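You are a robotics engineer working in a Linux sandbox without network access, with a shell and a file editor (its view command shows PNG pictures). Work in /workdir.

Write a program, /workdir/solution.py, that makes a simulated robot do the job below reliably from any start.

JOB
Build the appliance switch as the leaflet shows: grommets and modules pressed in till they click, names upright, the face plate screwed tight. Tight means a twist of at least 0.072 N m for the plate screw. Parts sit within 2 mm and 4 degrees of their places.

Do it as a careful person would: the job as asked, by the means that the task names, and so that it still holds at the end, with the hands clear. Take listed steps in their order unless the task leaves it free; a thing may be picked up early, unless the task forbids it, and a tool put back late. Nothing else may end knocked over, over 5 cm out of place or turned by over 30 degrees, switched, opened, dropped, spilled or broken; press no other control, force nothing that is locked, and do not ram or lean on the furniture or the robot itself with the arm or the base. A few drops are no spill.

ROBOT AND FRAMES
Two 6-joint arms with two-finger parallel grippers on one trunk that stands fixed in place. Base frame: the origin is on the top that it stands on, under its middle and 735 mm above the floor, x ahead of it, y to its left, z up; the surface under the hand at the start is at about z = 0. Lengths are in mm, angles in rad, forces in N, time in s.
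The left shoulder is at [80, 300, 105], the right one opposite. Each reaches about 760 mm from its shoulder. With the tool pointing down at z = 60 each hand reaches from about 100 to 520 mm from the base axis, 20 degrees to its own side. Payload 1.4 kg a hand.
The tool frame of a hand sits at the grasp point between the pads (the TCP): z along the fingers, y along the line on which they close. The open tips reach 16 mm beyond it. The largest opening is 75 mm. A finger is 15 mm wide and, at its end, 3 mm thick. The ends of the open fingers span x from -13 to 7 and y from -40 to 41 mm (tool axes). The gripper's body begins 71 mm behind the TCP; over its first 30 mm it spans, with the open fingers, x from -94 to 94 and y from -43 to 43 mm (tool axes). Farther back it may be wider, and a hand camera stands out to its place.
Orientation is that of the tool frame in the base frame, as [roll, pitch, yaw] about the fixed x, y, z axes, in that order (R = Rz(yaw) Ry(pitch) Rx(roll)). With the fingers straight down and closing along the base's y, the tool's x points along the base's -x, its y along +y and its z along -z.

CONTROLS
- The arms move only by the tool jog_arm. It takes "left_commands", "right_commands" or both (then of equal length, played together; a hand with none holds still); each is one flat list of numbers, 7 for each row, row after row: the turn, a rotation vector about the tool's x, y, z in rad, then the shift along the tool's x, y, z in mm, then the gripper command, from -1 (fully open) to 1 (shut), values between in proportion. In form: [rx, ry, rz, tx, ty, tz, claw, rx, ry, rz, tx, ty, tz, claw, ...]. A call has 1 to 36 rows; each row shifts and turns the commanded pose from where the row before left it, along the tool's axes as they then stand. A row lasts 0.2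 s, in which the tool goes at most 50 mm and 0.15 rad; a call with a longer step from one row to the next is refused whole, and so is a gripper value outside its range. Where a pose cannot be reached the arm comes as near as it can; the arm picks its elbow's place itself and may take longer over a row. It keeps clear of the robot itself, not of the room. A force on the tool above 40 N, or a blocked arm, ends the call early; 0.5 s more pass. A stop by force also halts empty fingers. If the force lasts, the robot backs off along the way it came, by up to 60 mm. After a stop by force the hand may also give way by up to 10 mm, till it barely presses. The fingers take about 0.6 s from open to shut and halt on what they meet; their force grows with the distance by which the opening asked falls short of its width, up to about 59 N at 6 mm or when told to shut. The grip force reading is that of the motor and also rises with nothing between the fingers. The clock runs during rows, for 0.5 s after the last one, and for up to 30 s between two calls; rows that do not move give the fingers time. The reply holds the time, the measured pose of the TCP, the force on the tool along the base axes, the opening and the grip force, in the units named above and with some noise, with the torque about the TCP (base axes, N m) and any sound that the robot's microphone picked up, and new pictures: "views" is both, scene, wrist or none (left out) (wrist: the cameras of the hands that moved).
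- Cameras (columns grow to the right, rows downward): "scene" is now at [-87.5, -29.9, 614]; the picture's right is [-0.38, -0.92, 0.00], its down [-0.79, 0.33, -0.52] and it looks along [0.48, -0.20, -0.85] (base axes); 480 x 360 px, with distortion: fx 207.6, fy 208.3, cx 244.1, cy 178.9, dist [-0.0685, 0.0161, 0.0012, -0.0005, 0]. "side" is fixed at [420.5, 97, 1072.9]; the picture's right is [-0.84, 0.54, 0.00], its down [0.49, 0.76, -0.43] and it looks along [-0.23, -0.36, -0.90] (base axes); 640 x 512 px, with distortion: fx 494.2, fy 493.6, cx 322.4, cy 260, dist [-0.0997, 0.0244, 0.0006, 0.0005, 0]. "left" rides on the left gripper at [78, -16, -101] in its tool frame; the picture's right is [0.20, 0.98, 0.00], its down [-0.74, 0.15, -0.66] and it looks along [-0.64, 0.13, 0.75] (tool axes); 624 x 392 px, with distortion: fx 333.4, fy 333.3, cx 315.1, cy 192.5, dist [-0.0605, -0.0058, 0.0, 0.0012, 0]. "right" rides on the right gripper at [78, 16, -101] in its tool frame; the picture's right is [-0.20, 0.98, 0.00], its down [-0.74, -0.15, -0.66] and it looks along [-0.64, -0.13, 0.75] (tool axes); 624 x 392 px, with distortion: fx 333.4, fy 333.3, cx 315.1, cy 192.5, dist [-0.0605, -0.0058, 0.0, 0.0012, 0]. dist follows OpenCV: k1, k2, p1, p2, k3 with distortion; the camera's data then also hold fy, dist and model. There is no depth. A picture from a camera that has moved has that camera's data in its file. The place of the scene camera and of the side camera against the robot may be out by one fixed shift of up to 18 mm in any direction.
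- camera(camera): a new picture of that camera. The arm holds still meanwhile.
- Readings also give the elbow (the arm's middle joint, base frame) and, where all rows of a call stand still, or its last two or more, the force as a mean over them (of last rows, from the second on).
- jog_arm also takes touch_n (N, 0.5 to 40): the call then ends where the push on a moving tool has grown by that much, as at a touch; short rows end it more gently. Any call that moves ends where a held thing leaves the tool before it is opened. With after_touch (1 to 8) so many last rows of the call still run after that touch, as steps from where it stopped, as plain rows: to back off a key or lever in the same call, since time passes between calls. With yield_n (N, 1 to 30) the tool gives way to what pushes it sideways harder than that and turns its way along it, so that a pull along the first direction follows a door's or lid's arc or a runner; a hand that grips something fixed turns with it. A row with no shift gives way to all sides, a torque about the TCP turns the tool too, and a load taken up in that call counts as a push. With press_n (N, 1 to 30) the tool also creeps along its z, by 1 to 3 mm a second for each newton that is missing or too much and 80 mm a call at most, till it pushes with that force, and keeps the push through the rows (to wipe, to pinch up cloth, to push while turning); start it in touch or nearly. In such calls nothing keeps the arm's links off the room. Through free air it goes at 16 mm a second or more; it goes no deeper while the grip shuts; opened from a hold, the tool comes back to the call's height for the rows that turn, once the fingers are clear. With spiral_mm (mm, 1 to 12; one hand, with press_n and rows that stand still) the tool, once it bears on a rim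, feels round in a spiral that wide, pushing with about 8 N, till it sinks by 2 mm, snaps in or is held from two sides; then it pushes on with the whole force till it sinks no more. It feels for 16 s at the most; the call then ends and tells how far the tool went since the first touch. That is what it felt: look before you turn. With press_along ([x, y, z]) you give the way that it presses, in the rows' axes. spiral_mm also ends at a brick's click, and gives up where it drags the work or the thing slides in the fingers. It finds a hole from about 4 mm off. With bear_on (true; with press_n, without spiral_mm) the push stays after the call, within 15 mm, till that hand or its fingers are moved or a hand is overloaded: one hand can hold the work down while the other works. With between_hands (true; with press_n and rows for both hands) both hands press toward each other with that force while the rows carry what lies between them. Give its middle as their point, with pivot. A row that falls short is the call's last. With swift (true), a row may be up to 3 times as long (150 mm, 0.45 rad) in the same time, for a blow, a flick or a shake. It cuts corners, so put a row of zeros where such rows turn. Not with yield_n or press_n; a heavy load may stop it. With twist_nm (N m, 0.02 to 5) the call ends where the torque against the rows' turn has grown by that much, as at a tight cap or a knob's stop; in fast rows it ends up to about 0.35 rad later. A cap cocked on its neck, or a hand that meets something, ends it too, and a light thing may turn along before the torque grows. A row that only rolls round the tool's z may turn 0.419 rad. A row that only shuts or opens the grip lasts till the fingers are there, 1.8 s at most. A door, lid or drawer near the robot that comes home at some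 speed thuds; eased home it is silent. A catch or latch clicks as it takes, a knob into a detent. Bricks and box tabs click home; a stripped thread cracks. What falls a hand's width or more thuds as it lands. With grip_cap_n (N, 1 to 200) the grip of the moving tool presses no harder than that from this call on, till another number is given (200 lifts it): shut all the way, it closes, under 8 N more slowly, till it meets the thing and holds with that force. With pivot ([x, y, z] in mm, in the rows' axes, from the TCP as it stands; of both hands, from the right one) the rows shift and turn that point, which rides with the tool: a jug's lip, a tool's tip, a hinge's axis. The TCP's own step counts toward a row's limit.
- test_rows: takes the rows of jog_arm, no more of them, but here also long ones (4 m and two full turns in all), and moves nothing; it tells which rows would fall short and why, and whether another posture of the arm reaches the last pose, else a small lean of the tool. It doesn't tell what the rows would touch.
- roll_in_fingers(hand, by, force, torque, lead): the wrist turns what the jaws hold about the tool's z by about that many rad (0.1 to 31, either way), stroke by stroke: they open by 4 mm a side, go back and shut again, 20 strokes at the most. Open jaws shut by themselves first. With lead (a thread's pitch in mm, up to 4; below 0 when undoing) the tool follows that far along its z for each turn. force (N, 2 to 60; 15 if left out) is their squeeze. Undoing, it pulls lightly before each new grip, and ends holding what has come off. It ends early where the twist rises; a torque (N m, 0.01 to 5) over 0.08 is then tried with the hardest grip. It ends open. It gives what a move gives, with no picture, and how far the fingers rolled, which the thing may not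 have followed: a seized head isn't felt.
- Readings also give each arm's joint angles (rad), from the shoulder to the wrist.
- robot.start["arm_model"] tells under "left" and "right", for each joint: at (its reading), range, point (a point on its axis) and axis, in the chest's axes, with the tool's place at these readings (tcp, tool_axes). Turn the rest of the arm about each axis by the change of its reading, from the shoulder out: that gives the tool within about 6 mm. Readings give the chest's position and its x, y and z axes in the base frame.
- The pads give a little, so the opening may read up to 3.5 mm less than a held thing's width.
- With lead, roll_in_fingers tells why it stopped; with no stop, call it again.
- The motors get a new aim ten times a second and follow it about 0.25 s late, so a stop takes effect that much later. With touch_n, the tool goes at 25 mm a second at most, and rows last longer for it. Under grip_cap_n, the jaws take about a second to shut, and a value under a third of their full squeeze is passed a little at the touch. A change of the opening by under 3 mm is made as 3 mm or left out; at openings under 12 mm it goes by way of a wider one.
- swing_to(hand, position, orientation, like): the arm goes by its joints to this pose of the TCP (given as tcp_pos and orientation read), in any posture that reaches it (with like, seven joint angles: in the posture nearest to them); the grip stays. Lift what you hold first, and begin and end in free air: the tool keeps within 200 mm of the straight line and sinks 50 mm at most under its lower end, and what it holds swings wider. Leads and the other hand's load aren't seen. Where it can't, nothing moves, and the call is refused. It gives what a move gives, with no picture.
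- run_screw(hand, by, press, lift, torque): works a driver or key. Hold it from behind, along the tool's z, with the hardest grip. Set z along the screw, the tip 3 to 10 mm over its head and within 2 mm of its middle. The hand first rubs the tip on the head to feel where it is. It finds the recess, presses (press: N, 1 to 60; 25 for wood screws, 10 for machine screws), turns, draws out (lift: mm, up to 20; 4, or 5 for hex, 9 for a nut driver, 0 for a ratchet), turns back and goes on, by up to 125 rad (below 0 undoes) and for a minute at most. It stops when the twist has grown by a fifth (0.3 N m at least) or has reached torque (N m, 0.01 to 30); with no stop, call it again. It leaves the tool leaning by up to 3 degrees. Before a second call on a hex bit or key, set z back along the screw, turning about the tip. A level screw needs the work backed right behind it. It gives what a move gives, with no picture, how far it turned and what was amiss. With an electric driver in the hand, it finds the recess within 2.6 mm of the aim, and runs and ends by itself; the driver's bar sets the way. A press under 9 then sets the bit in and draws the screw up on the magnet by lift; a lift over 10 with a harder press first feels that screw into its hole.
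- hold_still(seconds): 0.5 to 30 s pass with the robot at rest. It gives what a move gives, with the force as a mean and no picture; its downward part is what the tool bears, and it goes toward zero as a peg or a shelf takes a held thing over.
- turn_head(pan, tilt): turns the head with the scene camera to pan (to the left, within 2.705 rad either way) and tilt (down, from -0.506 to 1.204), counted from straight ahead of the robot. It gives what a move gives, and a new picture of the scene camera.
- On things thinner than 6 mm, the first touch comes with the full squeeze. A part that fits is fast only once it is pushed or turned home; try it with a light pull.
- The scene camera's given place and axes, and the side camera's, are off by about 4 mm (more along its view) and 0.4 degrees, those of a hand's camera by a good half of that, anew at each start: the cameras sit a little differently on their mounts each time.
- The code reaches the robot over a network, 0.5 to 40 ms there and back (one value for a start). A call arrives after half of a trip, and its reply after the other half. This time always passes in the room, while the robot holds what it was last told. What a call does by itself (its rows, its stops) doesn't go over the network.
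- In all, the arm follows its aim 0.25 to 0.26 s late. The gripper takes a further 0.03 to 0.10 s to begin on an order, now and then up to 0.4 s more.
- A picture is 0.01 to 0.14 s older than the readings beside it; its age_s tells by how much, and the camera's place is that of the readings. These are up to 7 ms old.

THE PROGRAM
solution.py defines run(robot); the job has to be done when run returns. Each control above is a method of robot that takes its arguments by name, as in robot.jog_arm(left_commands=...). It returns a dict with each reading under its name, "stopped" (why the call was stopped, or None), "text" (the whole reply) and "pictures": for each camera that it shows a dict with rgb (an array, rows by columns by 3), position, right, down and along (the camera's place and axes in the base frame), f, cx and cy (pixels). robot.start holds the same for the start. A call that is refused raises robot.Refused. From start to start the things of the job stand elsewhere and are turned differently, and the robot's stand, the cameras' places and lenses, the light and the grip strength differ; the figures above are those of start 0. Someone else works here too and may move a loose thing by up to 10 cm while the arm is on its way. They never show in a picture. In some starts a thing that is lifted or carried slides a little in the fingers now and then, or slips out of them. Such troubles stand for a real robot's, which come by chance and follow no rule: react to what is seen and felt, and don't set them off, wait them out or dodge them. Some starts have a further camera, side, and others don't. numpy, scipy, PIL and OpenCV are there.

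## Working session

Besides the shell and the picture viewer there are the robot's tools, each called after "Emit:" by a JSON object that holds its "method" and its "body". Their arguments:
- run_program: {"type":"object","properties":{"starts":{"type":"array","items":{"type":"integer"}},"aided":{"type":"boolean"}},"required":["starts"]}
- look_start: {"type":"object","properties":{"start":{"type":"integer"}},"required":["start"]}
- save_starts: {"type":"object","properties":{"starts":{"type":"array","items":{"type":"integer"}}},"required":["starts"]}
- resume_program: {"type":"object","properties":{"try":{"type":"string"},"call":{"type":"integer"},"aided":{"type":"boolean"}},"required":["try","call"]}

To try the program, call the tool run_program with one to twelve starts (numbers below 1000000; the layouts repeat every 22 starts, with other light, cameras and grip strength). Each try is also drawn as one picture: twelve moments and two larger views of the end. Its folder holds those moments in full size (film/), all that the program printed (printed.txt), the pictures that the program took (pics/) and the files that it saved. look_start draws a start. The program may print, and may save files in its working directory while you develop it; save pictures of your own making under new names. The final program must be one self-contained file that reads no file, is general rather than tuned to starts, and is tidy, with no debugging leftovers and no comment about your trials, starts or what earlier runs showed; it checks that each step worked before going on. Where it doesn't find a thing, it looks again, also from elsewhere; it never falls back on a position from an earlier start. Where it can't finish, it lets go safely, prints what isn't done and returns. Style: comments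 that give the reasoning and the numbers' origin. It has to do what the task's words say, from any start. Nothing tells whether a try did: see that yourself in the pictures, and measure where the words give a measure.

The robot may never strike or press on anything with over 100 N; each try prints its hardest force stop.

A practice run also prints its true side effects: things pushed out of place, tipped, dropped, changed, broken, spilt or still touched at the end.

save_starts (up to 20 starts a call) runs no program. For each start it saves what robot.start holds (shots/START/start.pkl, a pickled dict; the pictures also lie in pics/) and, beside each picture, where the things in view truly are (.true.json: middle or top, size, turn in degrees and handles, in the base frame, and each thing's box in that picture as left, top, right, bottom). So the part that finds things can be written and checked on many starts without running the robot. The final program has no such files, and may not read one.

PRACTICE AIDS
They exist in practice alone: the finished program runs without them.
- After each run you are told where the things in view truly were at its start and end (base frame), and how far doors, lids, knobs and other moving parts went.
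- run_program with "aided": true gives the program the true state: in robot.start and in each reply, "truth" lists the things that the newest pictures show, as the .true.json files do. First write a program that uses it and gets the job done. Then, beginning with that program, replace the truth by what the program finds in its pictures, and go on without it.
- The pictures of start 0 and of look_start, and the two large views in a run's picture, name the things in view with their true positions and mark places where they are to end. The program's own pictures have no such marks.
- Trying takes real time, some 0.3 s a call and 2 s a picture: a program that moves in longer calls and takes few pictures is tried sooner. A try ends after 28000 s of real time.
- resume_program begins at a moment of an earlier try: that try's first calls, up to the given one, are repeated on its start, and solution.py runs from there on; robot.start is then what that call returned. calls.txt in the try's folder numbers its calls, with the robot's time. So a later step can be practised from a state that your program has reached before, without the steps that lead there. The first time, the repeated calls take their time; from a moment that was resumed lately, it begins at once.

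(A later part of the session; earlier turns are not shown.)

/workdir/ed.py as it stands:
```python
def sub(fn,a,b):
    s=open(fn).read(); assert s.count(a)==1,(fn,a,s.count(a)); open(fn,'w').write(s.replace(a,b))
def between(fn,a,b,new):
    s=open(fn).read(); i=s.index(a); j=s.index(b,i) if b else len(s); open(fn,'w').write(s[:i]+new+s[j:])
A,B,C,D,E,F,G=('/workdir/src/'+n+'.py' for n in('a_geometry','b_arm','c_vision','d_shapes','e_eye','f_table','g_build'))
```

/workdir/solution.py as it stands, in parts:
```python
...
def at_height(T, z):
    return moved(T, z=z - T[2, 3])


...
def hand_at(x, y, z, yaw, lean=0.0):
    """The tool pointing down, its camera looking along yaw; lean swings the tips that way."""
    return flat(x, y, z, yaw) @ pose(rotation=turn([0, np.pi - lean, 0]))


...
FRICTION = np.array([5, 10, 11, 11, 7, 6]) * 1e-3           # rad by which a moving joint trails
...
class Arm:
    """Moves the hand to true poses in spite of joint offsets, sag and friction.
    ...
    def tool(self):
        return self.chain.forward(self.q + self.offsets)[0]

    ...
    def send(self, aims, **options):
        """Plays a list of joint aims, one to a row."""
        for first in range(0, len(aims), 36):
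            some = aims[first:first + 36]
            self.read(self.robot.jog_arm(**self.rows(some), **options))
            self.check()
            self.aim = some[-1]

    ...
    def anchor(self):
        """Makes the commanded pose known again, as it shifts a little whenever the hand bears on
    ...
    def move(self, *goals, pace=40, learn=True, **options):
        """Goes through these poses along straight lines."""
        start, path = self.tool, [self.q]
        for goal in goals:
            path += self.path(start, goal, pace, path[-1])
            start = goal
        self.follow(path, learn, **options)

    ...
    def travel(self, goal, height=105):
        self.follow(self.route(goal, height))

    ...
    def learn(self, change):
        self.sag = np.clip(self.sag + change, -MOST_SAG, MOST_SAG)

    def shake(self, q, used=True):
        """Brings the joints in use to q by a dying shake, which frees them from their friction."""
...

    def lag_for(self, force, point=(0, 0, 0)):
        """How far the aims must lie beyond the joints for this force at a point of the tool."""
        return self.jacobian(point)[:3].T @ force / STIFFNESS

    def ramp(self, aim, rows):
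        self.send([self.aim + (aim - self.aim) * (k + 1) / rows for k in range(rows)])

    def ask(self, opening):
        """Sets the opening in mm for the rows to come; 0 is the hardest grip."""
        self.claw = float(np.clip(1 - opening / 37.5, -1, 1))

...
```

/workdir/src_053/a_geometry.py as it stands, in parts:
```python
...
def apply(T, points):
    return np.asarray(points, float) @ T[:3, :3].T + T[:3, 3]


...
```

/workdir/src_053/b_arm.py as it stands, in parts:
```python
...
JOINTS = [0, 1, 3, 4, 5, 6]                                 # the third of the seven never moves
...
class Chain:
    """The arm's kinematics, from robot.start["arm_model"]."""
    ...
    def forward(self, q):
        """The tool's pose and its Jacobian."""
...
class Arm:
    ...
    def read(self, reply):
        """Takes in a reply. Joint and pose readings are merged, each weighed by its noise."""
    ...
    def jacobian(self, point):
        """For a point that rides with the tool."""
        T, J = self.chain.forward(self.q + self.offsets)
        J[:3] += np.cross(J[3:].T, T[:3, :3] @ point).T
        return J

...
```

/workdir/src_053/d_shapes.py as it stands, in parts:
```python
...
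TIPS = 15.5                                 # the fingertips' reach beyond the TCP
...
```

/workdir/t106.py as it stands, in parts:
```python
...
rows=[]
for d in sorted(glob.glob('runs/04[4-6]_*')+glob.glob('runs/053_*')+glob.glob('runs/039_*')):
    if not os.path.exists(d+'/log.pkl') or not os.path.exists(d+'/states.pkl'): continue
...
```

```bash
cd /workdir; sed -e "s#glob.glob('runs/04\[4-6\]_\*')+glob.glob('runs/053_\*')+glob.glob('runs/039_\*')#glob.glob('runs/046_*')+glob.glob('runs/053_*')#" t106.py > t107.py; python3 t107.py | head -14
cat > t108.py <<'E'
from t13 import *
import re,glob,os
for d in sorted(glob.glob(sys.argv[1])):
    P=pickle.load(open(d+'/log.pkl','rb')); L=P['log']; M={m[0]:m for m in P['moves']}
    S=pickle.load(open(d+'/states.pkl','rb'))
    off=pickle.loads(S['start left screw'])['arm']['offsets']; ch=Chain(P['start'],'right')
    N=open(d+'/notes.txt').read()
    marks=[(int(m[2]),m[1]) for m in re.finditer(r'== ((?:start|tighten) \w+) screw call (\d+)',N)]
    bx={int(m[1]):np.array(m[2].split(),float) for m in re.finditer(r'\[(\d+) v\d+ \d+s\]\s+see_box \[[^\]]*\] \[([^\]]*)\]',N)}
    def tip(q):
        T=ch.forward(q+off)[0]; return apply(T,(0,0,TIPS))[:2]
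    out=[]
    for (a,t),(b,_) in zip(marks,marks[1:]+[(len(L),'')]):
        if t[0]!='t': continue
        z0=[v for k,v in bx.items() if a<k<=b][:1]; A=[]
        for i in range(a,b):
            if 'twist_nm' in L[i][1] and i+1 in M and i in M and not L[i][2]['stopped']:
                A.append(np.r_[tip(M[i][1]),tip(M[i][4])-tip(M[i][1]),tip(M[i+1][4])-tip(M[i][1])])
        A=np.array(A); out.append('%s box %s start %s shut %s end %s'%(t[8],z0[0][:2].round(1),A[:,:2].mean(0).round(1),A[:,2:4].mean(0).round(1),A[:,4:].mean(0).round(1)))
    print(d[5:],'\n   '+'\n   '.join(out))
E
python3 t108.py 'runs/053*'; grep -n "PLATE\|POSTS\|WINDOWS\|ROWS\|BEZEL" src/d_shapes.py | head -20; grep -n "def hand_points" -A22 src/*.py
```

```text
down    L   1/11     0/19     0/38     0/55     0/49     0/130    0/317  
down    R   0/17     0/21     0/24     0/43     0/70     0/106    1/294  
up      L   1/11     3/21     1/45     0/34     0/36     0/64     0/98   
up      R   0/18     0/24     0/28     0/35     0/29     2/54     0/103  
shut    L   0/1      0/0      0/16     0/64     0/48     0/66     1/177  
shut    R   0/0      0/1      0/16     0/48     0/50     0/61     0/180  
stroke  L   0/2      0/4      0/19     1/56     1/29     0/76     0/164  
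stroke  R   0/0      0/4      0/16     0/41     0/33     0/64     0/166  
last    L   0/0      0/2      0/4      0/11     0/4      0/0      0/0    
last    R   0/0      0/1      0/5      0/7      0/7      0/0      0/0    
open    L   0/1      0/5      0/18     0/49     0/58     0/78     0/162  
open    R   0/0      0/1      0/12     0/38     0/53     0/70     0/182  
back    L   0/0      0/7      0/20     0/44     0/66     0/85     0/169  
back    R   0/0      0/6      0/14     0/25     0/53     0/84     0/186  
053_start108 
   l box [-2.2  0.7] start [ 350.6 -234.9] shut [ 1.2 -0.3] end [ 1.1 -1. ]
   r box [-2.9  2.9] start [ 348.8 -352.6] shut [ 1.2 -0.3] end [ 1.4 -2.4]
053_start110 
   l box [-1.  1.] start [ 353.3 -233.9] shut [ 0.8 -0.3] end [ 1.  -0.8]
   r box [-2.2 -0.2] start [ 352.5 -355.2] shut [ 1.4 -0.4] end [1.4 0.6]
053_start117 
   l box [-1.3  0.7] start [ 358.6 -232.7] shut [ 0.7 -0. ] end [1.1 0. ]
   r box [-1.7 -0.4] start [ 358.6 -353.2] shut [ 1.  -0.2] end [ 1.2 -0.6]
053_start118 
   l box [-1.3  0.5] start [ 343.  -238.4] shut [ 0.  -0.1] end [-0.   1.3]
   r box [-0.2  1.2] start [ 342.2 -357.8] shut [ 0.1 -0.2] end [ 0.3 -1. ]
053_start127 
   l box [-0.7  0.8] start [ 344.1 -239.9] shut [ 0. -0.] end [ 0.1 -0.7]
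   r box [-2.9 -0.9] start [ 340.5 -360.6] shut [ 0.6 -0.4] end [ 0.8 -0.8]
053_start128 
   l box [-0.1  1.4] start [ 374.1 -231.9] shut [ 0.1 -0.1] end [ 0.1 -0.5]
   r box [-1.6 -0.4] start [ 373.2 -352.8] shut [ 1.2 -0.4] end [ 1.2 -1.5]
053_start132 
   l box [-1.6  0.5] start [ 352.6 -234.4] shut [ 0.9 -0.2] end [1.2 0.4]
   r box [-1.7 -0. ] start [ 352.5 -354.7] shut [ 1.2 -0.4] end [1.4 0.3]
053_start134 
   l box [-0.   1.1] start [ 340.9 -231.1] shut [0.1 0.1] end [ 0.2 -1.4]
   r box [-0.9 -2.4] start [ 339.6 -351.6] shut [-0.2 -0.1] end [ 0.1 -0.4]
053_start135 
   l box [-0.5  0.6] start [ 336.6 -233.6] shut [-0.5  0.2] end [-0.2 -0.3]
   r box [-1.6  0. ] start [ 336.4 -353.5] shut [ 0.3 -0. ] end [ 0.6 -0.9]
053_start136 
   l box [-1.7  0.9] start [ 338.6 -233.7] shut [ 1. -0.] end [ 1.3 -0.6]
   r box [-0.9  0.3] start [ 339.8 -354.5] shut [ 0.6 -0.1] end [ 0.7 -0.5]
053_start138 
   l box [-1.2  0.8] start [ 351.8 -232.4] shut [ 0.7 -0.2] end [ 1.  -0.7]
   r box [-0.2 -0.2] start [ 336.5 -353.6] shut [ 0.6 -0.5] end [ 0.8 -1.2]
053_start96 
   l box [-1.6  0.5] start [ 343.8 -235.3] shut [ 0.3 -0.1] end [ 0.6 -1.2]
   r box [-2.  -0.7] start [ 342.2 -356.6] shut [ 0.7 -0.3] end [ 1.1 -0.2]
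11:ROWS = (32.0, -32.0)                        # x of the top and the bottom row
12:WINDOWS = (40.5, 13.5, -13.5, -40.5)        # y of a row's places, left to right
14:POSTS = (60.3, -60.3)                       # y of the screws' posts and of the pins
15:BEZEL = (17.0, 28.6)                        # a module's white part, over its foot
29:    for side, (x, y), post in zip((1, -1), HOLES, POSTS):
47:    for y in POSTS:
60:    module, (low, high) = Shape(), BEZEL
61:    for height in BEZEL:
76:    module.block((-19.05, 19.05), (-12.3, 12.3), BEZEL)
154:YOKE = frame_shape(24, 65.5, [(0, y) for y in WINDOWS], (17.4, 11.4), 2.4)
155:PLATE = frame_shape(73, 73, [(x, 0) for x in ROWS], (19.8, 53.5), 2.7)
src/d_shapes.py:146:def hand_points(opening):
src/d_shapes.py-147-    """Points on the fingers and on the gripper's body with its camera, in the tool's frame."""
src/d_shapes.py-148-    body = list(itertools.product((-94, 105), (-58, 58), (-140, -71)))
src/d_shapes.py-149-    return np.vstack([np.linspace(a, b, 10) for hull in hand_hulls(opening)[1:] + [body]
src/d_shapes.py-150-                      for a, b in itertools.combinations(hull, 2)])
src/d_shapes.py-151-
src/d_shapes.py-152-
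src/d_shapes.py-153-BOX = box_shape()
src/d_shapes.py-154-YOKE = frame_shape(24, 65.5, [(0, y) for y in WINDOWS], (17.4, 11.4), 2.4)
src/d_shapes.py-155-PLATE = frame_shape(73, 73, [(x, 0) for x in ROWS], (19.8, 53.5), 2.7)
src/d_shapes.py-156-MODULE = module_shape()
src/d_shapes.py-157-GROMMET = grommet_shape()
src/d_shapes.py-158-SCREW = screw_shape()
src/d_shapes.py-159-BLOCK = cuboid_shape(15, 35, 20)            # the screws stand in it
src/d_shapes.py-160-STAND = cuboid_shape(35, 52.5, 70)          # the driver stands in it
```

```bash
cd /workdir; cat > e1.py <<'E'
from ed import *
sub(B,'''    def lag_for(self, force''','''    def land(self, low, high):
        """Lowers the TCP to between two heights where it must not go much deeper; says if it did.

        On a short step the shoulder sticks and then slips by 3 mm, and on a long one it comes to
        rest with a scatter of 0.7 mm. So it is aimed high, and tried anew from above. The first
        aim is higher still, as the other joints then catch up with theirs by up to 2.5 mm.
        """
        for over in (1.7, *np.linspace(0.4, -0.4, 11)):
            self.sink(self.tool[2, 3] - high - over)
            self.learn(np.eye(6)[1] * 0.2 * (self.aim - self.q - self.sag - FRICTION))
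            if low < self.tool[2, 3] < high:
                return True
            self.sink(self.tool[2, 3] - high - 5.5)
        return False

    def lag_for(self, force''')
E
python3 e1.py
cat > ex12.py <<'E'

def run(robot):
    arm=Arm(robot,'right'); arm.anchor(); arm.ask(16)
    def over(yaw,h): return hand_at(355,-235,100+h,yaw)
    arm.travel(over(0,20),120)
    Z=[]; _s=arm.sink
    def sink(d):
        _s(d)
        if d>0: Z[-1].append(round(arm.tool[2,3]-100,1))
    arm.sink=sink; ok=0
    for k in range(25):
        arm.anchor()
        arm.move(at_height(arm.tool,109),over(1.5,9),over(1.3,7),over(1.3,5.5))
        Z.append([]); ok+=arm.land(100.3,101.1)
        arm.move(over(-1.3,0.7),learn=False)
    A=np.concatenate(Z)
    print(ok,'trials',len(A),'first %.1f sd %.1f'%(np.mean([z[0] for z in Z]),np.std([z[0] for z in Z])),'later %.1f sd %.2f'%(np.mean(sum([z[1:] for z in Z],[])),np.std(sum([z[1:] for z in Z],[]))),'lowest',np.sort(A)[:6].tolist())
    print([[float(x) for x in z] for z in Z[:10]])
E
cat src/*.py ex12.py > solution.py
```

```text
(no output)
```

Emit:
{"method": "run_program", "body": {"starts": [118,135,138], "aided": true}}

```text
start 118: the program ran to its end; ended at 648 s after 286 calls; force stops 0; side effects: none; picture: runs/055_start118/film.png
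truly, at the start (base frame, mm): grid yoke middle [214.0, -59.0, 22.0], turned -98.0 degrees; grid yoke middle [291.0, -69.0, 22.0], turned -98.0 degrees; face plate middle [417.0, -86.0, 22.0], turned -98.0 degrees; cable grommet middle [408.0, -469.0, 8.0], turned -92.0 degrees; cable grommet middle [408.0, -520.0, 8.0], turned -114.0 degrees; oven switch module middle [342.0, -519.0, 17.0], turned -84.0 degrees; hob switch module middle [252.0, -569.0, 17.0], turned -63.0 degrees; hood switch module middle [353.0, -667.0, 17.0], turned -121.0 degrees; boiling tap switch module middle [159.0, -365.0, 17.0], turned -84.0 degrees; fridge switch module middle [143.0, -602.0, 17.0], turned -75.0 degrees; freezer switch module middle [399.0, -580.0, 17.0], turned -96.0 degrees; dishwasher switch module middle [179.0, -505.0, 17.0], turned -68.0 degrees; wine cooler switch module middle [297.0, -466.0, 17.0], turned -111.0 degrees; plate screw middle [475.0, -546.0, 21.0], turned -72.0 degrees; leg socket middle [356.0, 243.0, 28.0], turned -90.0 degrees; levelling foot middle [465.0, 243.0, 21.0], turned -90.0 degrees
truly, at the end (base frame, mm): grid yoke middle [214.0, -59.0, 22.0], turned -98.0 degrees; grid yoke middle [291.0, -69.0, 22.0], turned -98.0 degrees; face plate middle [417.0, -86.0, 22.0], turned -98.0 degrees; cable grommet middle [408.0, -469.0, 8.0], turned -92.0 degrees; cable grommet middle [408.0, -520.0, 8.0], turned -114.0 degrees; oven switch module middle [342.0, -519.0, 17.0], turned -84.0 degrees; hob switch module middle [252.0, -569.0, 17.0], turned -63.0 degrees; hood switch module middle [353.0, -667.0, 17.0], turned -121.0 degrees; boiling tap switch module middle [159.0, -365.0, 17.0], turned -84.0 degrees; fridge switch module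 middle [143.0, -602.0, 17.0], turned -75.0 degrees; freezer switch module middle [399.0, -580.0, 17.0], turned -96.0 degrees; dishwasher switch module middle [179.0, -505.0, 17.0], turned -68.0 degrees; wine cooler switch module middle [297.0, -466.0, 17.0], turned -111.0 degrees; switch back box middle [355.0, -295.0, 31.0], turned -90.0 degrees; leg socket middle [356.0, 243.0, 28.0], turned -90.0 degrees; levelling foot middle [465.0, 243.0, 21.0], turned -90.0 degrees
25 trials 105 first 2.4 sd 0.8 later 1.0 sd 0.83 lowest [-1.4, -1.1, -0.6, -0.4, -0.4, -0.3]
[[2.1, 1.1], [2.0, 1.8, 1.5, -0.4, 0.7], [2.4, 3.1, 1.8, -0.0, 0.9], [2.2, 1.2, 0.9], [4.1, 0.9], [2.2, 2.0, 0.0, 0.8], [1.9, 0.3, 1.6, 1.4, -0.1, 2.4, 0.6], [1.2, 0.4], [1.9, 1.3, 0.9], [2.2, 1.8, 1.2, 1.5, -1.1, 1.6, 1.3, 0.0, -0.4, 0.6]]

start 135: the program ran to its end; ended at 690 s after 320 calls; force stops 0; side effects: none; picture: runs/055_start135/film.png
truly, at the start (base frame, mm): grid yoke middle [191.0, -59.0, 22.0], turned -93.0 degrees; grid yoke middle [269.0, -62.0, 22.0], turned -93.0 degrees; face plate middle [396.0, -68.0, 22.0], turned -93.0 degrees; cable grommet middle [372.0, -468.0, 8.0], turned -104.0 degrees; cable grommet middle [320.0, -558.0, 8.0], turned -120.0 degrees; oven switch module middle [313.0, -498.0, 17.0], turned -99.0 degrees; hob switch module middle [175.0, -574.0, 17.0], turned -96.0 degrees; hood switch module middle [390.0, -597.0, 17.0], turned -104.0 degrees; boiling tap switch module middle [196.0, -400.0, 17.0], turned -58.0 degrees; fridge switch module middle [254.0, -661.0, 17.0], turned -87.0 degrees; freezer switch module middle [204.0, -453.0, 17.0], turned -106.0 degrees; dishwasher switch module middle [172.0, -513.0, 17.0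], turned -125.0 degrees; wine cooler switch module middle [318.0, -447.0, 17.0], turned -78.0 degrees; plate screw middle [445.0, -516.0, 21.0], turned -98.0 degrees; leg socket middle [356.0, 243.0, 28.0], turned -90.0 degrees; levelling foot middle [465.0, 243.0, 21.0], turned -90.0 degrees
truly, at the end (base frame, mm): grid yoke middle [191.0, -59.0, 22.0], turned -93.0 degrees; grid yoke middle [269.0, -62.0, 22.0], turned -93.0 degrees; face plate middle [396.0, -68.0, 22.0], turned -93.0 degrees; cable grommet middle [372.0, -468.0, 8.0], turned -104.0 degrees; cable grommet middle [320.0, -558.0, 8.0], turned -120.0 degrees; oven switch module middle [313.0, -498.0, 17.0], turned -99.0 degrees; hob switch module middle [175.0, -574.0, 17.0], turned -96.0 degrees; hood switch module middle [390.0, -597.0, 17.0], turned -104.0 degrees; boiling tap switch module middle [196.0, -400.0, 17.0], turned -58.0 degrees; fridge switch module middle [254.0, -661.0, 17.0], turned -87.0 degrees; freezer switch module middle [204.0, -453.0, 17.0], turned -106.0 degrees; dishwasher switch module middle [172.0, -513.0, 17.0], turned -125.0 degrees; wine cooler switch module middle [318.0, -447.0, 17.0], turned -78.0 degrees; leg socket middle [356.0, 243.0, 28.0], turned -90.0 degrees; switch back box middle [355.0, -295.0, 31.0], turned -90.0 degrees; levelling foot middle [465.0, 243.0, 21.0], turned -90.0 degrees
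23 trials 120 first 2.1 sd 1.1 later 0.5 sd 1.34 lowest [-2.5, -2.4, -2.0, -1.9, -1.9, -1.6]
[[2.9, 1.4, -0.6, 2.9, 0.0, 1.4, 1.4, 1.1, -0.0, -0.5, 1.8, 0.7], [2.0, 2.5, 0.2, 1.5, 1.2, 1.9, 0.3, -0.8, 0.1, -2.0, -0.5], [0.4], [0.5], [2.2, 2.4, 3.5, -0.5, 1.3, 0.7], [2.0, 2.3, 0.2, 1.9, 0.2, -2.4, -0.7, -1.1, -1.3, -2.5, 0.4], [3.9, 1.6, 2.9, 1.6, -0.0, 0.5], [1.0], [1.3, 1.4, 1.4, 1.4, -1.2, -0.9, -1.4, 0.6], [3.4, 2.1, 1.7, 1.2, -0.2, 0.4]]

start 138: the program ran to its end; ended at 618 s after 254 calls; force stops 0; side effects: none; picture: runs/055_start138/film.png
truly, at the start (base frame, mm): grid yoke middle [171.0, -64.0, 22.0], turned -93.0 degrees; grid yoke middle [249.0, -69.0, 22.0], turned -93.0 degrees; face plate middle [375.0, -76.0, 22.0], turned -93.0 degrees; cable grommet middle [402.0, -461.0, 8.0], turned -79.0 degrees; cable grommet middle [384.0, -511.0, 8.0], turned -84.0 degrees; oven switch module middle [386.0, -557.0, 17.0], turned -97.0 degrees; hob switch module middle [121.0, -514.0, 17.0], turned -119.0 degrees; hood switch module middle [211.0, -569.0, 17.0], turned -60.0 degrees; boiling tap switch module middle [163.0, -352.0, 17.0], turned -59.0 degrees; fridge switch module middle [153.0, -590.0, 17.0], turned -91.0 degrees; freezer switch module middle [319.0, -599.0, 17.0], turned -96.0 degrees; dishwasher switch module middle [304.0, -505.0, 17.0], turned -109.0 degrees; wine cooler switch module middle [327.0, -456.0, 17.0], turned -103.0 degrees; leg socket middle [356.0, 243.0, 28.0], turned -90.0 degrees; levelling foot middle [465.0, 243.0, 21.0], turned -90.0 degrees; socket block middle [310.0, 243.0, 9.0], turned -90.0 degrees
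truly, at the end (base frame, mm): grid yoke middle [171.0, -64.0, 22.0], turned -93.0 degrees; grid yoke middle [249.0, -69.0, 22.0], turned -93.0 degrees; face plate middle [375.0, -76.0, 22.0], turned -93.0 degrees; cable grommet middle [402.0, -461.0, 8.0], turned -79.0 degrees; cable grommet middle [384.0, -511.0, 8.0], turned -84.0 degrees; oven switch module middle [386.0, -557.0, 17.0], turned -97.0 degrees; hob switch module middle [121.0, -514.0, 17.0], turned -119.0 degrees; hood switch module middle [211.0, -569.0, 17.0], turned -60.0 degrees; boiling tap switch module middle [163.0, -352.0, 17.0], turned -59.0 degrees; fridge switch module middle [153.0, -590.0, 17.0], turned -91.0 degrees; freezer switch module middle [319.0, -599.0, 17.0], turned -96.0 degrees; dishwasher switch module middle [304.0, -505.0, 17.0], turned -109.0 degrees; wine cooler switch module middle [327.0, -456.0, 17.0], turned -103.0 degrees; switch back box middle [355.0, -295.0, 31.0], turned -90.0 degrees; leg socket middle [356.0, 243.0, 28.0], turned -90.0 degrees; levelling foot middle [465.0, 243.0, 21.0], turned -90.0 degrees
25 trials 89 first 2.6 sd 1.0 later 1.2 sd 0.88 lowest [-1.0, -0.9, -0.2, 0.1, 0.1, 0.2]
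[[3.8, 2.0, 1.9, 0.9], [2.9, 0.6], [2.2, 1.2, 2.3, 0.5], [4.1, 0.9], [0.1, 1.2, 1.4, 2.2, 1.3, 0.8], [3.7, 1.0], [3.2, 1.1], [2.7, 0.2, 0.8], [4.4, 1.0], [1.3, 2.4, 2.0, 0.8]]
```

```bash
cd /workdir; cat > t109.py <<'E'
from t13 import *
np.set_printoptions(suppress=True,precision=1,linewidth=220)
d=sys.argv[1]
P=pickle.load(open(d+'/log.pkl','rb')); L=P['log']; M={m[0]:m for m in P['moves']}
S=pickle.load(open(d+'/states.pkl','rb'))
off=pickle.loads(S['start left screw'])['arm']['offsets']; ch=Chain(P['start'],'right')
print(np.degrees(off))
for roll in(-1,0,1.4): print(ch.forward(np.r_[ch.rest[:5],roll])[0][:3,[2,3]].T.round(3).tolist())
for i in range(int(sys.argv[2])-1,int(sys.argv[3])):
    n,k,r=L[i]
    if 'right_tcp_pos' not in r: continue
    q=np.array(r['right_joint angles'])[JOINTS]; m=M.get(i+1)
    print(i+1,n[:4],m[6] if m else ' ',r['right_tcp_pos'],ch.forward(q)[0][:3,3],apply(ch.forward((m[4] if m else q)+off)[0],(0,0,TIPS)),(q*1e3).astype(int),((m[3]-m[4])*1e3).round().astype(int) if m else '',(m[5]*1e3).round().astype(int) if m else '')
E
python3 t109.py runs/053_start134 783 801
```

```text
[ 0.  -0.3  1.2  2.3 -0.6  1.5]
[[-0.002, -0.007, -1.0], [189.356, -625.277, 117.673]]
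[[-0.002, -0.007, -1.0], [212.624, -590.096, 117.372]]
[[-0.002, -0.007, -1.0], [268.016, -602.106, 117.374]]
783 swin   [355.2, -232.0, 113.0] [ 355.5 -232.1  113.3] [ 340.7 -232.3   96.5] [ 206  234 1602 1251 1581  178]  
784 jog_ 28 [358.7, -224.8, 91.3] [ 358.4 -225.1   91.4] [ 342.8 -228.6   73. ] [ 370  176 1765 1141 1583 -960] [-4  8 12 -9  1  6] [ 0 -1 -2  1  3 -1]
785 jog_ 2 [357.6, -225.2, 89.1] [ 357.7 -225.4   89.1] [ 341.8 -229.    70.9] [ 370  178 1772 1136 1583 -960] [-4 16  4 -4  1  6] [ 0 -2 -1  2  3  0]
786 jog_ 2 [357.5, -225.6, 87.6] [ 357.4 -225.8   87.4] [ 341.5 -229.4   69.4] [ 368  183 1773 1136 1581 -960] [-2 12  4 -4  2  6] [ 0 -2 -1  2  3  0]
787 jog_ 2 [357.5, -225.6, 87.5] [ 357.4 -225.8   87.4] [ 341.5 -229.4   69.3] [ 368  183 1773 1136 1581 -960] [-2 14  4 -4  2  6] [ 0  1 -1  2  3  0]
788 jog_ 2 [357.6, -225.8, 86.1] [ 357.3 -225.8   86.3] [ 341.5 -229.5   68.1] [ 368  187 1773 1136 1581 -960] [-1 11  4 -4  2  6] [ 0  3 -1  2  3  0]
789 jog_ 1 [356.6, -225.6, 85.7] [ 356.7 -225.8   86. ] [ 340.5 -229.4   67.7] [ 368  188 1773 1138 1580 -958] [-2 10  3 -6  3  4] [ 0  2 -1  2  3  0]
790 jog_ 33 [355.0, -229.9, 85.9] [ 354.9 -229.8   85.9] [ 340.7 -229.6   67.6] [ 101  110 1862 1121 1588 1361] [ -5 -11  10 -11  -2  13] [ 0  2 -1  2  3  0]
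791 jog_ 1 [354.8, -230.2, 86.1] [ 355.1 -230.4   86.5] [ 340.5 -229.9   67.8] [  99  108 1862 1121 1588 1361] [ -4 -10   9 -11  -2  14] [ 0  2 -1  2  3  0]
792 swin   [354.5, -230.5, 86.0] [ 354.4 -230.5   86. ] [ 340.  -230.2   67.6] [  99  108 1864 1121 1588 1358]  
793 jog_   [357.3, -224.2, 92.3] [ 356.8 -224.6   92.6] [ 340.9 -228.8   74.1] [  387   157  1785  1154  1585 -1129]  
794 jog_ 43 [358.5, -224.9, 89.6] [ 358.2 -225.1   89.5] [ 342.6 -228.7   71.4] [ 370  182 1766 1140 1583 -958] [-3  5 13 -8 -4  4] [ 0  2 -1  2  3  0]
795 jog_ 2 [357.4, -225.3, 87.1] [ 357.4 -225.4   86.9] [ 341.5 -229.1   68.9] [ 370  183 1775 1133 1583 -956] [-3 12  3 -2 -5  2] [ 1  0  0  2  2 -1]
796 jog_ 2 [357.4, -225.4, 87.0] [ 357.4 -225.4   86.9] [ 341.5 -229.1   68.8] [ 370  183 1775 1133 1583 -956] [-3 12  3 -2 -5  2] [ 1  0  0  2  2 -1]
797 jog_ 2 [357.4, -225.4, 87.0] [ 357.4 -225.4   86.9] [ 341.5 -229.1   68.8] [ 370  183 1775 1133 1583 -956] [-3 13  3 -2 -5  2] [ 1  1  0  2  2 -1]
798 jog_ 2 [357.0, -225.5, 85.4] [ 357.1 -225.5   85.5] [ 340.9 -229.3   67.4] [ 370  188 1775 1134 1583 -956] [-3  9  3 -3 -4  2] [ 1  2  0  2  2 -1]
799 jog_ 2 [357.9, -229.4, 92.0] [ 357.4 -229.4   91.7] [ 342.2 -233.5   73.6] [ 372  173 1772 1143 1609 -955] [ -4   2   7 -11 -31   1] [ 1  0  0  2  2 -1]
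800 jog_ 3 [356.9, -226.9, 85.1] [ 356.9 -226.9   85.2] [ 340.8 -230.7   67.1] [ 368  188 1777 1134 1587 -955] [-1 20  1 -3 -8  1] [ 1  5  0  2  2 -1]
801 jog_ 1 [356.6, -226.5, 85.1] [ 356.4 -227.3   85.3] [ 340.5 -230.5   67.2] [ 368  188 1777 1136 1588 -953] [-2 20  2 -4 -9 -1] [ 1  0  0  2  2 -1]
```

```bash
cd /workdir; cat > ex12.py <<'E'

def run(robot):
    arm=Arm(robot,'right'); arm.anchor(); arm.ask(16)
    T=hand_at(355,-235,100,1.3)
    arm.travel(T,120); arm.shake(arm.q); arm.sag=np.zeros(6)
    rng=np.random.default_rng(0); e=np.eye(6)[1]
    def swing(aim):
        s=arm.sag; arm.sag=aim-arm.q; arm.anchor(); arm.sag=s
    def aim_for(z): return arm.q+e*((arm.tool[2,3]-z)/275+0.010)
    def rows(n):
        def f(z): arm.ramp(aim_for(z),n)
        return f
    def easy(z):
        a=aim_for(z); arm.send([arm.aim+(a-arm.aim)*s for s in (0.6,0.85,0.95,1)])
    def tap(z):
        a=aim_for(z); arm.send([a+e*0.002,a-e*0.01])
    def saw(z):
        a=aim_for(z); arm.send([a-e*0.006,a-e*0.022,a-e*0.003,a-e*0.02,a,a-e*0.01])
    def wob(z):
        a=aim_for(z); r=np.eye(6)[5]*0.03; arm.send([a+r,a-r,a+r,a-r,a])
    def elb(z):
        a=aim_for(z); r=np.eye(6)[2]*0.009; arm.send([a+r,a-r,a+r,a-r,a])
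    pats={'1 row 4':(4,rows(1)),'1 row 2.5':(2.5,rows(1)),'2 rows 4':(4,rows(2)),'3 rows 4':(4,rows(3)),'8 rows 4':(4,rows(8)),'2 rows 8':(8,rows(2)),
          'swing 4':(4,lambda z:swing(aim_for(z))),'swing 8':(8,lambda z:swing(aim_for(z))),'easy':(4,easy),'tap':(4,tap),'saw':(4,saw),'wob':(4,wob),'elb':(4,elb)}
    for name,(up,down) in pats.items():
        out=[]
        for k in range(18):
            z=100+rng.uniform(-1,1)
            arm.sink(arm.tool[2,3]-z-up-1); arm.anchor(); q=arm.q
            down(z)
            out.append((arm.tool[2,3]-z,*((arm.q-q)[2:4]*1e3)))
        out=np.array(out); print('%-10s z %.2f sd %.2f min %.1f  elbow %.1f sd %.1f wrist %.1f'%(name,out[:,0].mean(),out[:,0].std(),out[:,0].min(),out[:,1].mean(),out[:,1].std(),out[:,2].mean()))
E
cat src/*.py ex12.py > solution.py
```

```text
(no output)
```

Emit:
{"method": "run_program", "body": {"starts": [118,135,138]}}

```text
start 118: the program ran to its end; ended at 733 s after 705 calls; force stops 0; side effects: none; picture: runs/056_start118/film.png
truly, at the start (base frame, mm): grid yoke middle [214.0, -59.0, 22.0], turned -98.0 degrees; grid yoke middle [291.0, -69.0, 22.0], turned -98.0 degrees; face plate middle [417.0, -86.0, 22.0], turned -98.0 degrees; cable grommet middle [408.0, -469.0, 8.0], turned -92.0 degrees; cable grommet middle [408.0, -520.0, 8.0], turned -114.0 degrees; oven switch module middle [342.0, -519.0, 17.0], turned -84.0 degrees; hob switch module middle [252.0, -569.0, 17.0], turned -63.0 degrees; hood switch module middle [353.0, -667.0, 17.0], turned -121.0 degrees; boiling tap switch module middle [159.0, -365.0, 17.0], turned -84.0 degrees; fridge switch module middle [143.0, -602.0, 17.0], turned -75.0 degrees; freezer switch module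 middle [399.0, -580.0, 17.0], turned -96.0 degrees; dishwasher switch module middle [179.0, -505.0, 17.0], turned -68.0 degrees; wine cooler switch module middle [297.0, -466.0, 17.0], turned -111.0 degrees; plate screw middle [475.0, -546.0, 21.0], turned -72.0 degrees; leg socket middle [356.0, 243.0, 28.0], turned -90.0 degrees; levelling foot middle [465.0, 243.0, 21.0], turned -90.0 degrees
truly, at the end (base frame, mm): grid yoke middle [214.0, -59.0, 22.0], turned -98.0 degrees; grid yoke middle [291.0, -69.0, 22.0], turned -98.0 degrees; face plate middle [417.0, -86.0, 22.0], turned -98.0 degrees; cable grommet middle [408.0, -469.0, 8.0], turned -92.0 degrees; cable grommet middle [408.0, -520.0, 8.0], turned -114.0 degrees; oven switch module middle [342.0, -519.0, 17.0], turned -84.0 degrees; hob switch module middle [252.0, -569.0, 17.0], turned -63.0 degrees; hood switch module middle [353.0, -667.0, 17.0], turned -121.0 degrees; boiling tap switch module middle [159.0, -365.0, 17.0], turned -84.0 degrees; fridge switch module middle [143.0, -602.0, 17.0], turned -75.0 degrees; freezer switch module middle [399.0, -580.0, 17.0], turned -96.0 degrees; dishwasher switch module middle [179.0, -505.0, 17.0], turned -68.0 degrees; wine cooler switch module middle [297.0, -466.0, 17.0], turned -111.0 degrees; switch back box middle [355.0, -295.0, 31.0], turned -90.0 degrees; leg socket middle [356.0, 243.0, 28.0], turned -90.0 degrees; levelling foot middle [465.0, 243.0, 21.0], turned -90.0 degrees
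1 row 4    z 0.74 sd 0.53 min -0.5  elbow 1.4 sd 0.6 wrist -0.7
1 row 2.5  z 0.19 sd 0.69 min -1.3  elbow 0.4 sd 0.5 wrist 0.3
2 rows 4   z 0.61 sd 0.75 min -1.5  elbow 1.2 sd 0.6 wrist -0.3
3 rows 4   z 0.14 sd 0.74 min -1.0  elbow 1.1 sd 0.9 wrist 0.2
8 rows 4   z 0.17 sd 0.71 min -1.5  elbow 1.2 sd 0.7 wrist 0.1
2 rows 8   z -0.02 sd 0.76 min -1.2  elbow 2.0 sd 0.7 wrist -0.1
swing 4    z 0.50 sd 0.61 min -0.5  elbow 1.5 sd 0.6 wrist -0.5
swing 8    z 0.65 sd 0.72 min -1.0  elbow 1.8 sd 0.7 wrist -0.6
easy       z 0.53 sd 0.68 min -0.8  elbow 1.2 sd 0.7 wrist -0.8
tap        z 1.38 sd 0.55 min 0.6  elbow 0.6 sd 0.6 wrist -0.5
saw        z 1.19 sd 0.44 min 0.0  elbow 1.0 sd 0.9 wrist -0.1
wob        z -0.73 sd 0.42 min -1.3  elbow 1.0 sd 0.7 wrist 0.6
elb        z -0.85 sd 0.48 min -1.9  elbow 0.9 sd 0.7 wrist 0.3

start 135: the program ran to its end; ended at 735 s after 705 calls; force stops 0; side effects: none; picture: runs/056_start135/film.png
truly, at the start (base frame, mm): grid yoke middle [191.0, -59.0, 22.0], turned -93.0 degrees; grid yoke middle [269.0, -62.0, 22.0], turned -93.0 degrees; face plate middle [396.0, -68.0, 22.0], turned -93.0 degrees; cable grommet middle [372.0, -468.0, 8.0], turned -104.0 degrees; cable grommet middle [320.0, -558.0, 8.0], turned -120.0 degrees; oven switch module middle [313.0, -498.0, 17.0], turned -99.0 degrees; hob switch module middle [175.0, -574.0, 17.0], turned -96.0 degrees; hood switch module middle [390.0, -597.0, 17.0], turned -104.0 degrees; boiling tap switch module middle [196.0, -400.0, 17.0], turned -58.0 degrees; fridge switch module middle [254.0, -661.0, 17.0], turned -87.0 degrees; freezer switch module middle [204.0, -453.0, 17.0], turned -106.0 degrees; dishwasher switch module middle [172.0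, -513.0, 17.0], turned -125.0 degrees; wine cooler switch module middle [318.0, -447.0, 17.0], turned -78.0 degrees; plate screw middle [445.0, -516.0, 21.0], turned -98.0 degrees; leg socket middle [356.0, 243.0, 28.0], turned -90.0 degrees; levelling foot middle [465.0, 243.0, 21.0], turned -90.0 degrees
truly, at the end (base frame, mm): grid yoke middle [191.0, -59.0, 22.0], turned -93.0 degrees; grid yoke middle [269.0, -62.0, 22.0], turned -93.0 degrees; face plate middle [396.0, -68.0, 22.0], turned -93.0 degrees; cable grommet middle [372.0, -468.0, 8.0], turned -104.0 degrees; cable grommet middle [320.0, -558.0, 8.0], turned -120.0 degrees; oven switch module middle [313.0, -498.0, 17.0], turned -99.0 degrees; hob switch module middle [175.0, -574.0, 17.0], turned -96.0 degrees; hood switch module middle [390.0, -597.0, 17.0], turned -104.0 degrees; boiling tap switch module middle [196.0, -400.0, 17.0], turned -58.0 degrees; fridge switch module middle [254.0, -661.0, 17.0], turned -87.0 degrees; freezer switch module middle [204.0, -453.0, 17.0], turned -106.0 degrees; dishwasher switch module middle [172.0, -513.0, 17.0], turned -125.0 degrees; wine cooler switch module middle [318.0, -447.0, 17.0], turned -78.0 degrees; switch back box middle [355.0, -295.0, 31.0], turned -90.0 degrees; leg socket middle [356.0, 243.0, 28.0], turned -90.0 degrees; levelling foot middle [465.0, 243.0, 21.0], turned -90.0 degrees
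1 row 4    z 0.27 sd 0.59 min -0.6  elbow 1.6 sd 0.7 wrist -0.4
1 row 2.5  z 0.25 sd 0.53 min -1.1  elbow 1.2 sd 0.7 wrist -1.0
2 rows 4   z -0.29 sd 0.60 min -1.7  elbow 1.7 sd 0.5 wrist -1.0
3 rows 4   z 0.16 sd 0.67 min -1.1  elbow 1.9 sd 0.6 wrist -1.3
8 rows 4   z 0.05 sd 0.95 min -1.6  elbow 1.7 sd 1.0 wrist 0.2
2 rows 8   z 0.38 sd 0.75 min -0.9  elbow 2.3 sd 0.8 wrist -1.3
swing 4    z 0.44 sd 0.46 min -0.2  elbow 1.3 sd 0.6 wrist -0.9
swing 8    z 0.26 sd 0.46 min -0.8  elbow 2.2 sd 0.6 wrist -1.4
easy       z 0.38 sd 0.75 min -1.1  elbow 1.7 sd 0.7 wrist -1.0
tap        z 0.90 sd 0.52 min 0.2  elbow 0.9 sd 0.3 wrist -0.2
saw        z 1.31 sd 0.68 min 0.2  elbow 0.9 sd 0.7 wrist -0.4
wob        z -0.74 sd 0.51 min -1.6  elbow 1.3 sd 0.4 wrist -0.8
elb        z -0.63 sd 0.74 min -1.7  elbow 0.5 sd 3.7 wrist 1.0

start 138: the program ran to its end; ended at 749 s after 705 calls; force stops 0; side effects: none; picture: runs/056_start138/film.png
truly, at the start (base frame, mm): grid yoke middle [171.0, -64.0, 22.0], turned -93.0 degrees; grid yoke middle [249.0, -69.0, 22.0], turned -93.0 degrees; face plate middle [375.0, -76.0, 22.0], turned -93.0 degrees; cable grommet middle [402.0, -461.0, 8.0], turned -79.0 degrees; cable grommet middle [384.0, -511.0, 8.0], turned -84.0 degrees; oven switch module middle [386.0, -557.0, 17.0], turned -97.0 degrees; hob switch module middle [121.0, -514.0, 17.0], turned -119.0 degrees; hood switch module middle [211.0, -569.0, 17.0], turned -60.0 degrees; boiling tap switch module middle [163.0, -352.0, 17.0], turned -59.0 degrees; fridge switch module middle [153.0, -590.0, 17.0], turned -91.0 degrees; freezer switch module middle [319.0, -599.0, 17.0], turned -96.0 degrees; dishwasher switch module middle [304.0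, -505.0, 17.0], turned -109.0 degrees; wine cooler switch module middle [327.0, -456.0, 17.0], turned -103.0 degrees; leg socket middle [356.0, 243.0, 28.0], turned -90.0 degrees; levelling foot middle [465.0, 243.0, 21.0], turned -90.0 degrees; socket block middle [310.0, 243.0, 9.0], turned -90.0 degrees
truly, at the end (base frame, mm): grid yoke middle [171.0, -64.0, 22.0], turned -93.0 degrees; grid yoke middle [249.0, -69.0, 22.0], turned -93.0 degrees; face plate middle [375.0, -76.0, 22.0], turned -93.0 degrees; cable grommet middle [402.0, -461.0, 8.0], turned -79.0 degrees; cable grommet middle [384.0, -511.0, 8.0], turned -84.0 degrees; oven switch module middle [386.0, -557.0, 17.0], turned -97.0 degrees; hob switch module middle [121.0, -514.0, 17.0], turned -119.0 degrees; hood switch module middle [211.0, -569.0, 17.0], turned -60.0 degrees; boiling tap switch module middle [163.0, -352.0, 17.0], turned -59.0 degrees; fridge switch module middle [153.0, -590.0, 17.0], turned -91.0 degrees; freezer switch module middle [319.0, -599.0, 17.0], turned -96.0 degrees; dishwasher switch module middle [304.0, -505.0, 17.0], turned -109.0 degrees; wine cooler switch module middle [327.0, -456.0, 17.0], turned -103.0 degrees; switch back box middle [355.0, -295.0, 31.0], turned -90.0 degrees; leg socket middle [356.0, 243.0, 28.0], turned -90.0 degrees; levelling foot middle [465.0, 243.0, 21.0], turned -90.0 degrees
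1 row 4    z 0.08 sd 0.67 min -1.2  elbow 0.4 sd 0.6 wrist 0.2
1 row 2.5  z 0.50 sd 0.60 min -0.8  elbow 0.3 sd 0.5 wrist -0.4
2 rows 4   z 0.27 sd 0.61 min -0.9  elbow 0.6 sd 0.6 wrist -0.1
3 rows 4   z 0.05 sd 0.77 min -2.0  elbow 0.6 sd 0.6 wrist 0.3
8 rows 4   z 0.26 sd 0.74 min -1.4  elbow 0.4 sd 0.6 wrist 1.4
2 rows 8   z 0.08 sd 0.64 min -1.3  elbow 0.7 sd 0.7 wrist 0.5
swing 4    z 0.44 sd 0.52 min -0.6  elbow 0.2 sd 0.5 wrist 0.6
swing 8    z 0.48 sd 0.51 min -0.3  elbow 0.5 sd 0.5 wrist 0.3
easy       z 0.26 sd 0.66 min -1.1  elbow 0.2 sd 0.5 wrist 0.5
tap        z 1.16 sd 0.47 min 0.1  elbow 0.5 sd 0.5 wrist -0.6
saw        z 1.00 sd 0.48 min 0.2  elbow 0.3 sd 0.5 wrist 0.5
wob        z -1.19 sd 0.48 min -2.2  elbow 0.3 sd 0.4 wrist 0.3
elb        z -1.16 sd 0.42 min -2.0  elbow 0.2 sd 1.0 wrist 0.9
```

```bash
cd /workdir; cat > e1.py <<'E'
from ed import *
between(B,'    def land(self','    def lag_for(self, force','''    def land(self, low, high):
        """Drops the TCP from 4 mm above to between two heights; says whether it got there.

        A creeping shoulder sticks and then slips by up to 3 mm. Given one quick step instead, and
        let off while it moves, it stops 1.1 mm short, with a scatter of 0.5 mm. That is aimed at
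        the upper end, so a miss is seldom too deep, and can be tried anew.
        """
        shoulder, goal = np.eye(6)[1], high - 0.2 - 1.1
        for _ in range(10):
            self.anchor()
            aim = self.aim + shoulder * ((goal - self.tool[2, 3]) / self.jacobian((0, 0, 0))[2, 1] - self.sag)
            self.send([aim + shoulder * 1.2 * FRICTION, aim])
            if low < self.tool[2, 3] < high:
                return True
            goal += 0.15 * np.sign(high - self.tool[2, 3])
            self.sink(self.tool[2, 3] - goal - 5)
        return False

''')
E
python3 e1.py; grep -n "def land" -A22 src/b_arm.py
cat > ex12.py <<'E'

def run(robot):
    arm=Arm(robot,'right'); arm.anchor(); arm.ask(16)
    Z=[]; _s=arm.send
    def send(a,**k):
        z=arm.tool[2,3]; _s(a,**k)
        if len(a)==2 and arm.tool[2,3]<z-0.5: Z[-1].append(round(arm.tool[2,3]-100,1)); H.append(z-100)
    arm.send=send
    for y in(-235,-355):
        def over(yaw,h): return hand_at(355,y,100+h,yaw)
        arm.travel(over(0,20),120); ok=0; Z.clear(); H=[]
        for k in range(18):
            arm.anchor()
            arm.move(at_height(arm.tool,109),over(1.5,9),over(1.3,7),over(1.3,4.1))
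            Z.append([]); ok+=arm.land(100.2,101.1)
            arm.move(over(-1.3,0.7),learn=False)
        A=np.concatenate(Z)
        print(ok,'trials',len(A),'first %.1f sd %.1f'%(np.mean([z[0] for z in Z]),np.std([z[0] for z in Z])),'later %.1f sd %.2f'%(np.mean(sum([z[1:] for z in Z],[])),np.std(sum([z[1:] for z in Z],[]))),'lowest',np.sort(A)[:6].tolist(),'from %.1f sd %.1f'%(np.mean(H),np.std(H)))
E
cat src/*.py ex12.py > solution.py
```

```text
299:    def land(self, low, high):
300-        """Drops the TCP from 4 mm above to between two heights; says whether it got there.
301-
302-        A creeping shoulder sticks and then slips by up to 3 mm. Given one quick step instead, and
303-        let off while it moves, it stops 1.1 mm short, with a scatter of 0.5 mm. That is aimed at
304-        the upper end, so a miss is seldom too deep, and can be tried anew.
305-        """
306-        shoulder, goal = np.eye(6)[1], high - 0.2 - 1.1
307-        for _ in range(10):
308-            self.anchor()
309-            aim = self.aim + shoulder * ((goal - self.tool[2, 3]) / self.jacobian((0, 0, 0))[2, 1] - self.sag)
310-            self.send([aim + shoulder * 1.2 * FRICTION, aim])
311-            if low < self.tool[2, 3] < high:
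312-                return True
313-            goal += 0.15 * np.sign(high - self.tool[2, 3])
314-            self.sink(self.tool[2, 3] - goal - 5)
315-        return False
316-
317-    def lag_for(self, force, point=(0, 0, 0)):
318-        """How far the aims must lie beyond the joints for this force at a point of the tool."""
319-        return self.jacobian(point)[:3].T @ force / STIFFNESS
320-
321-    def ramp(self, aim, rows):
```

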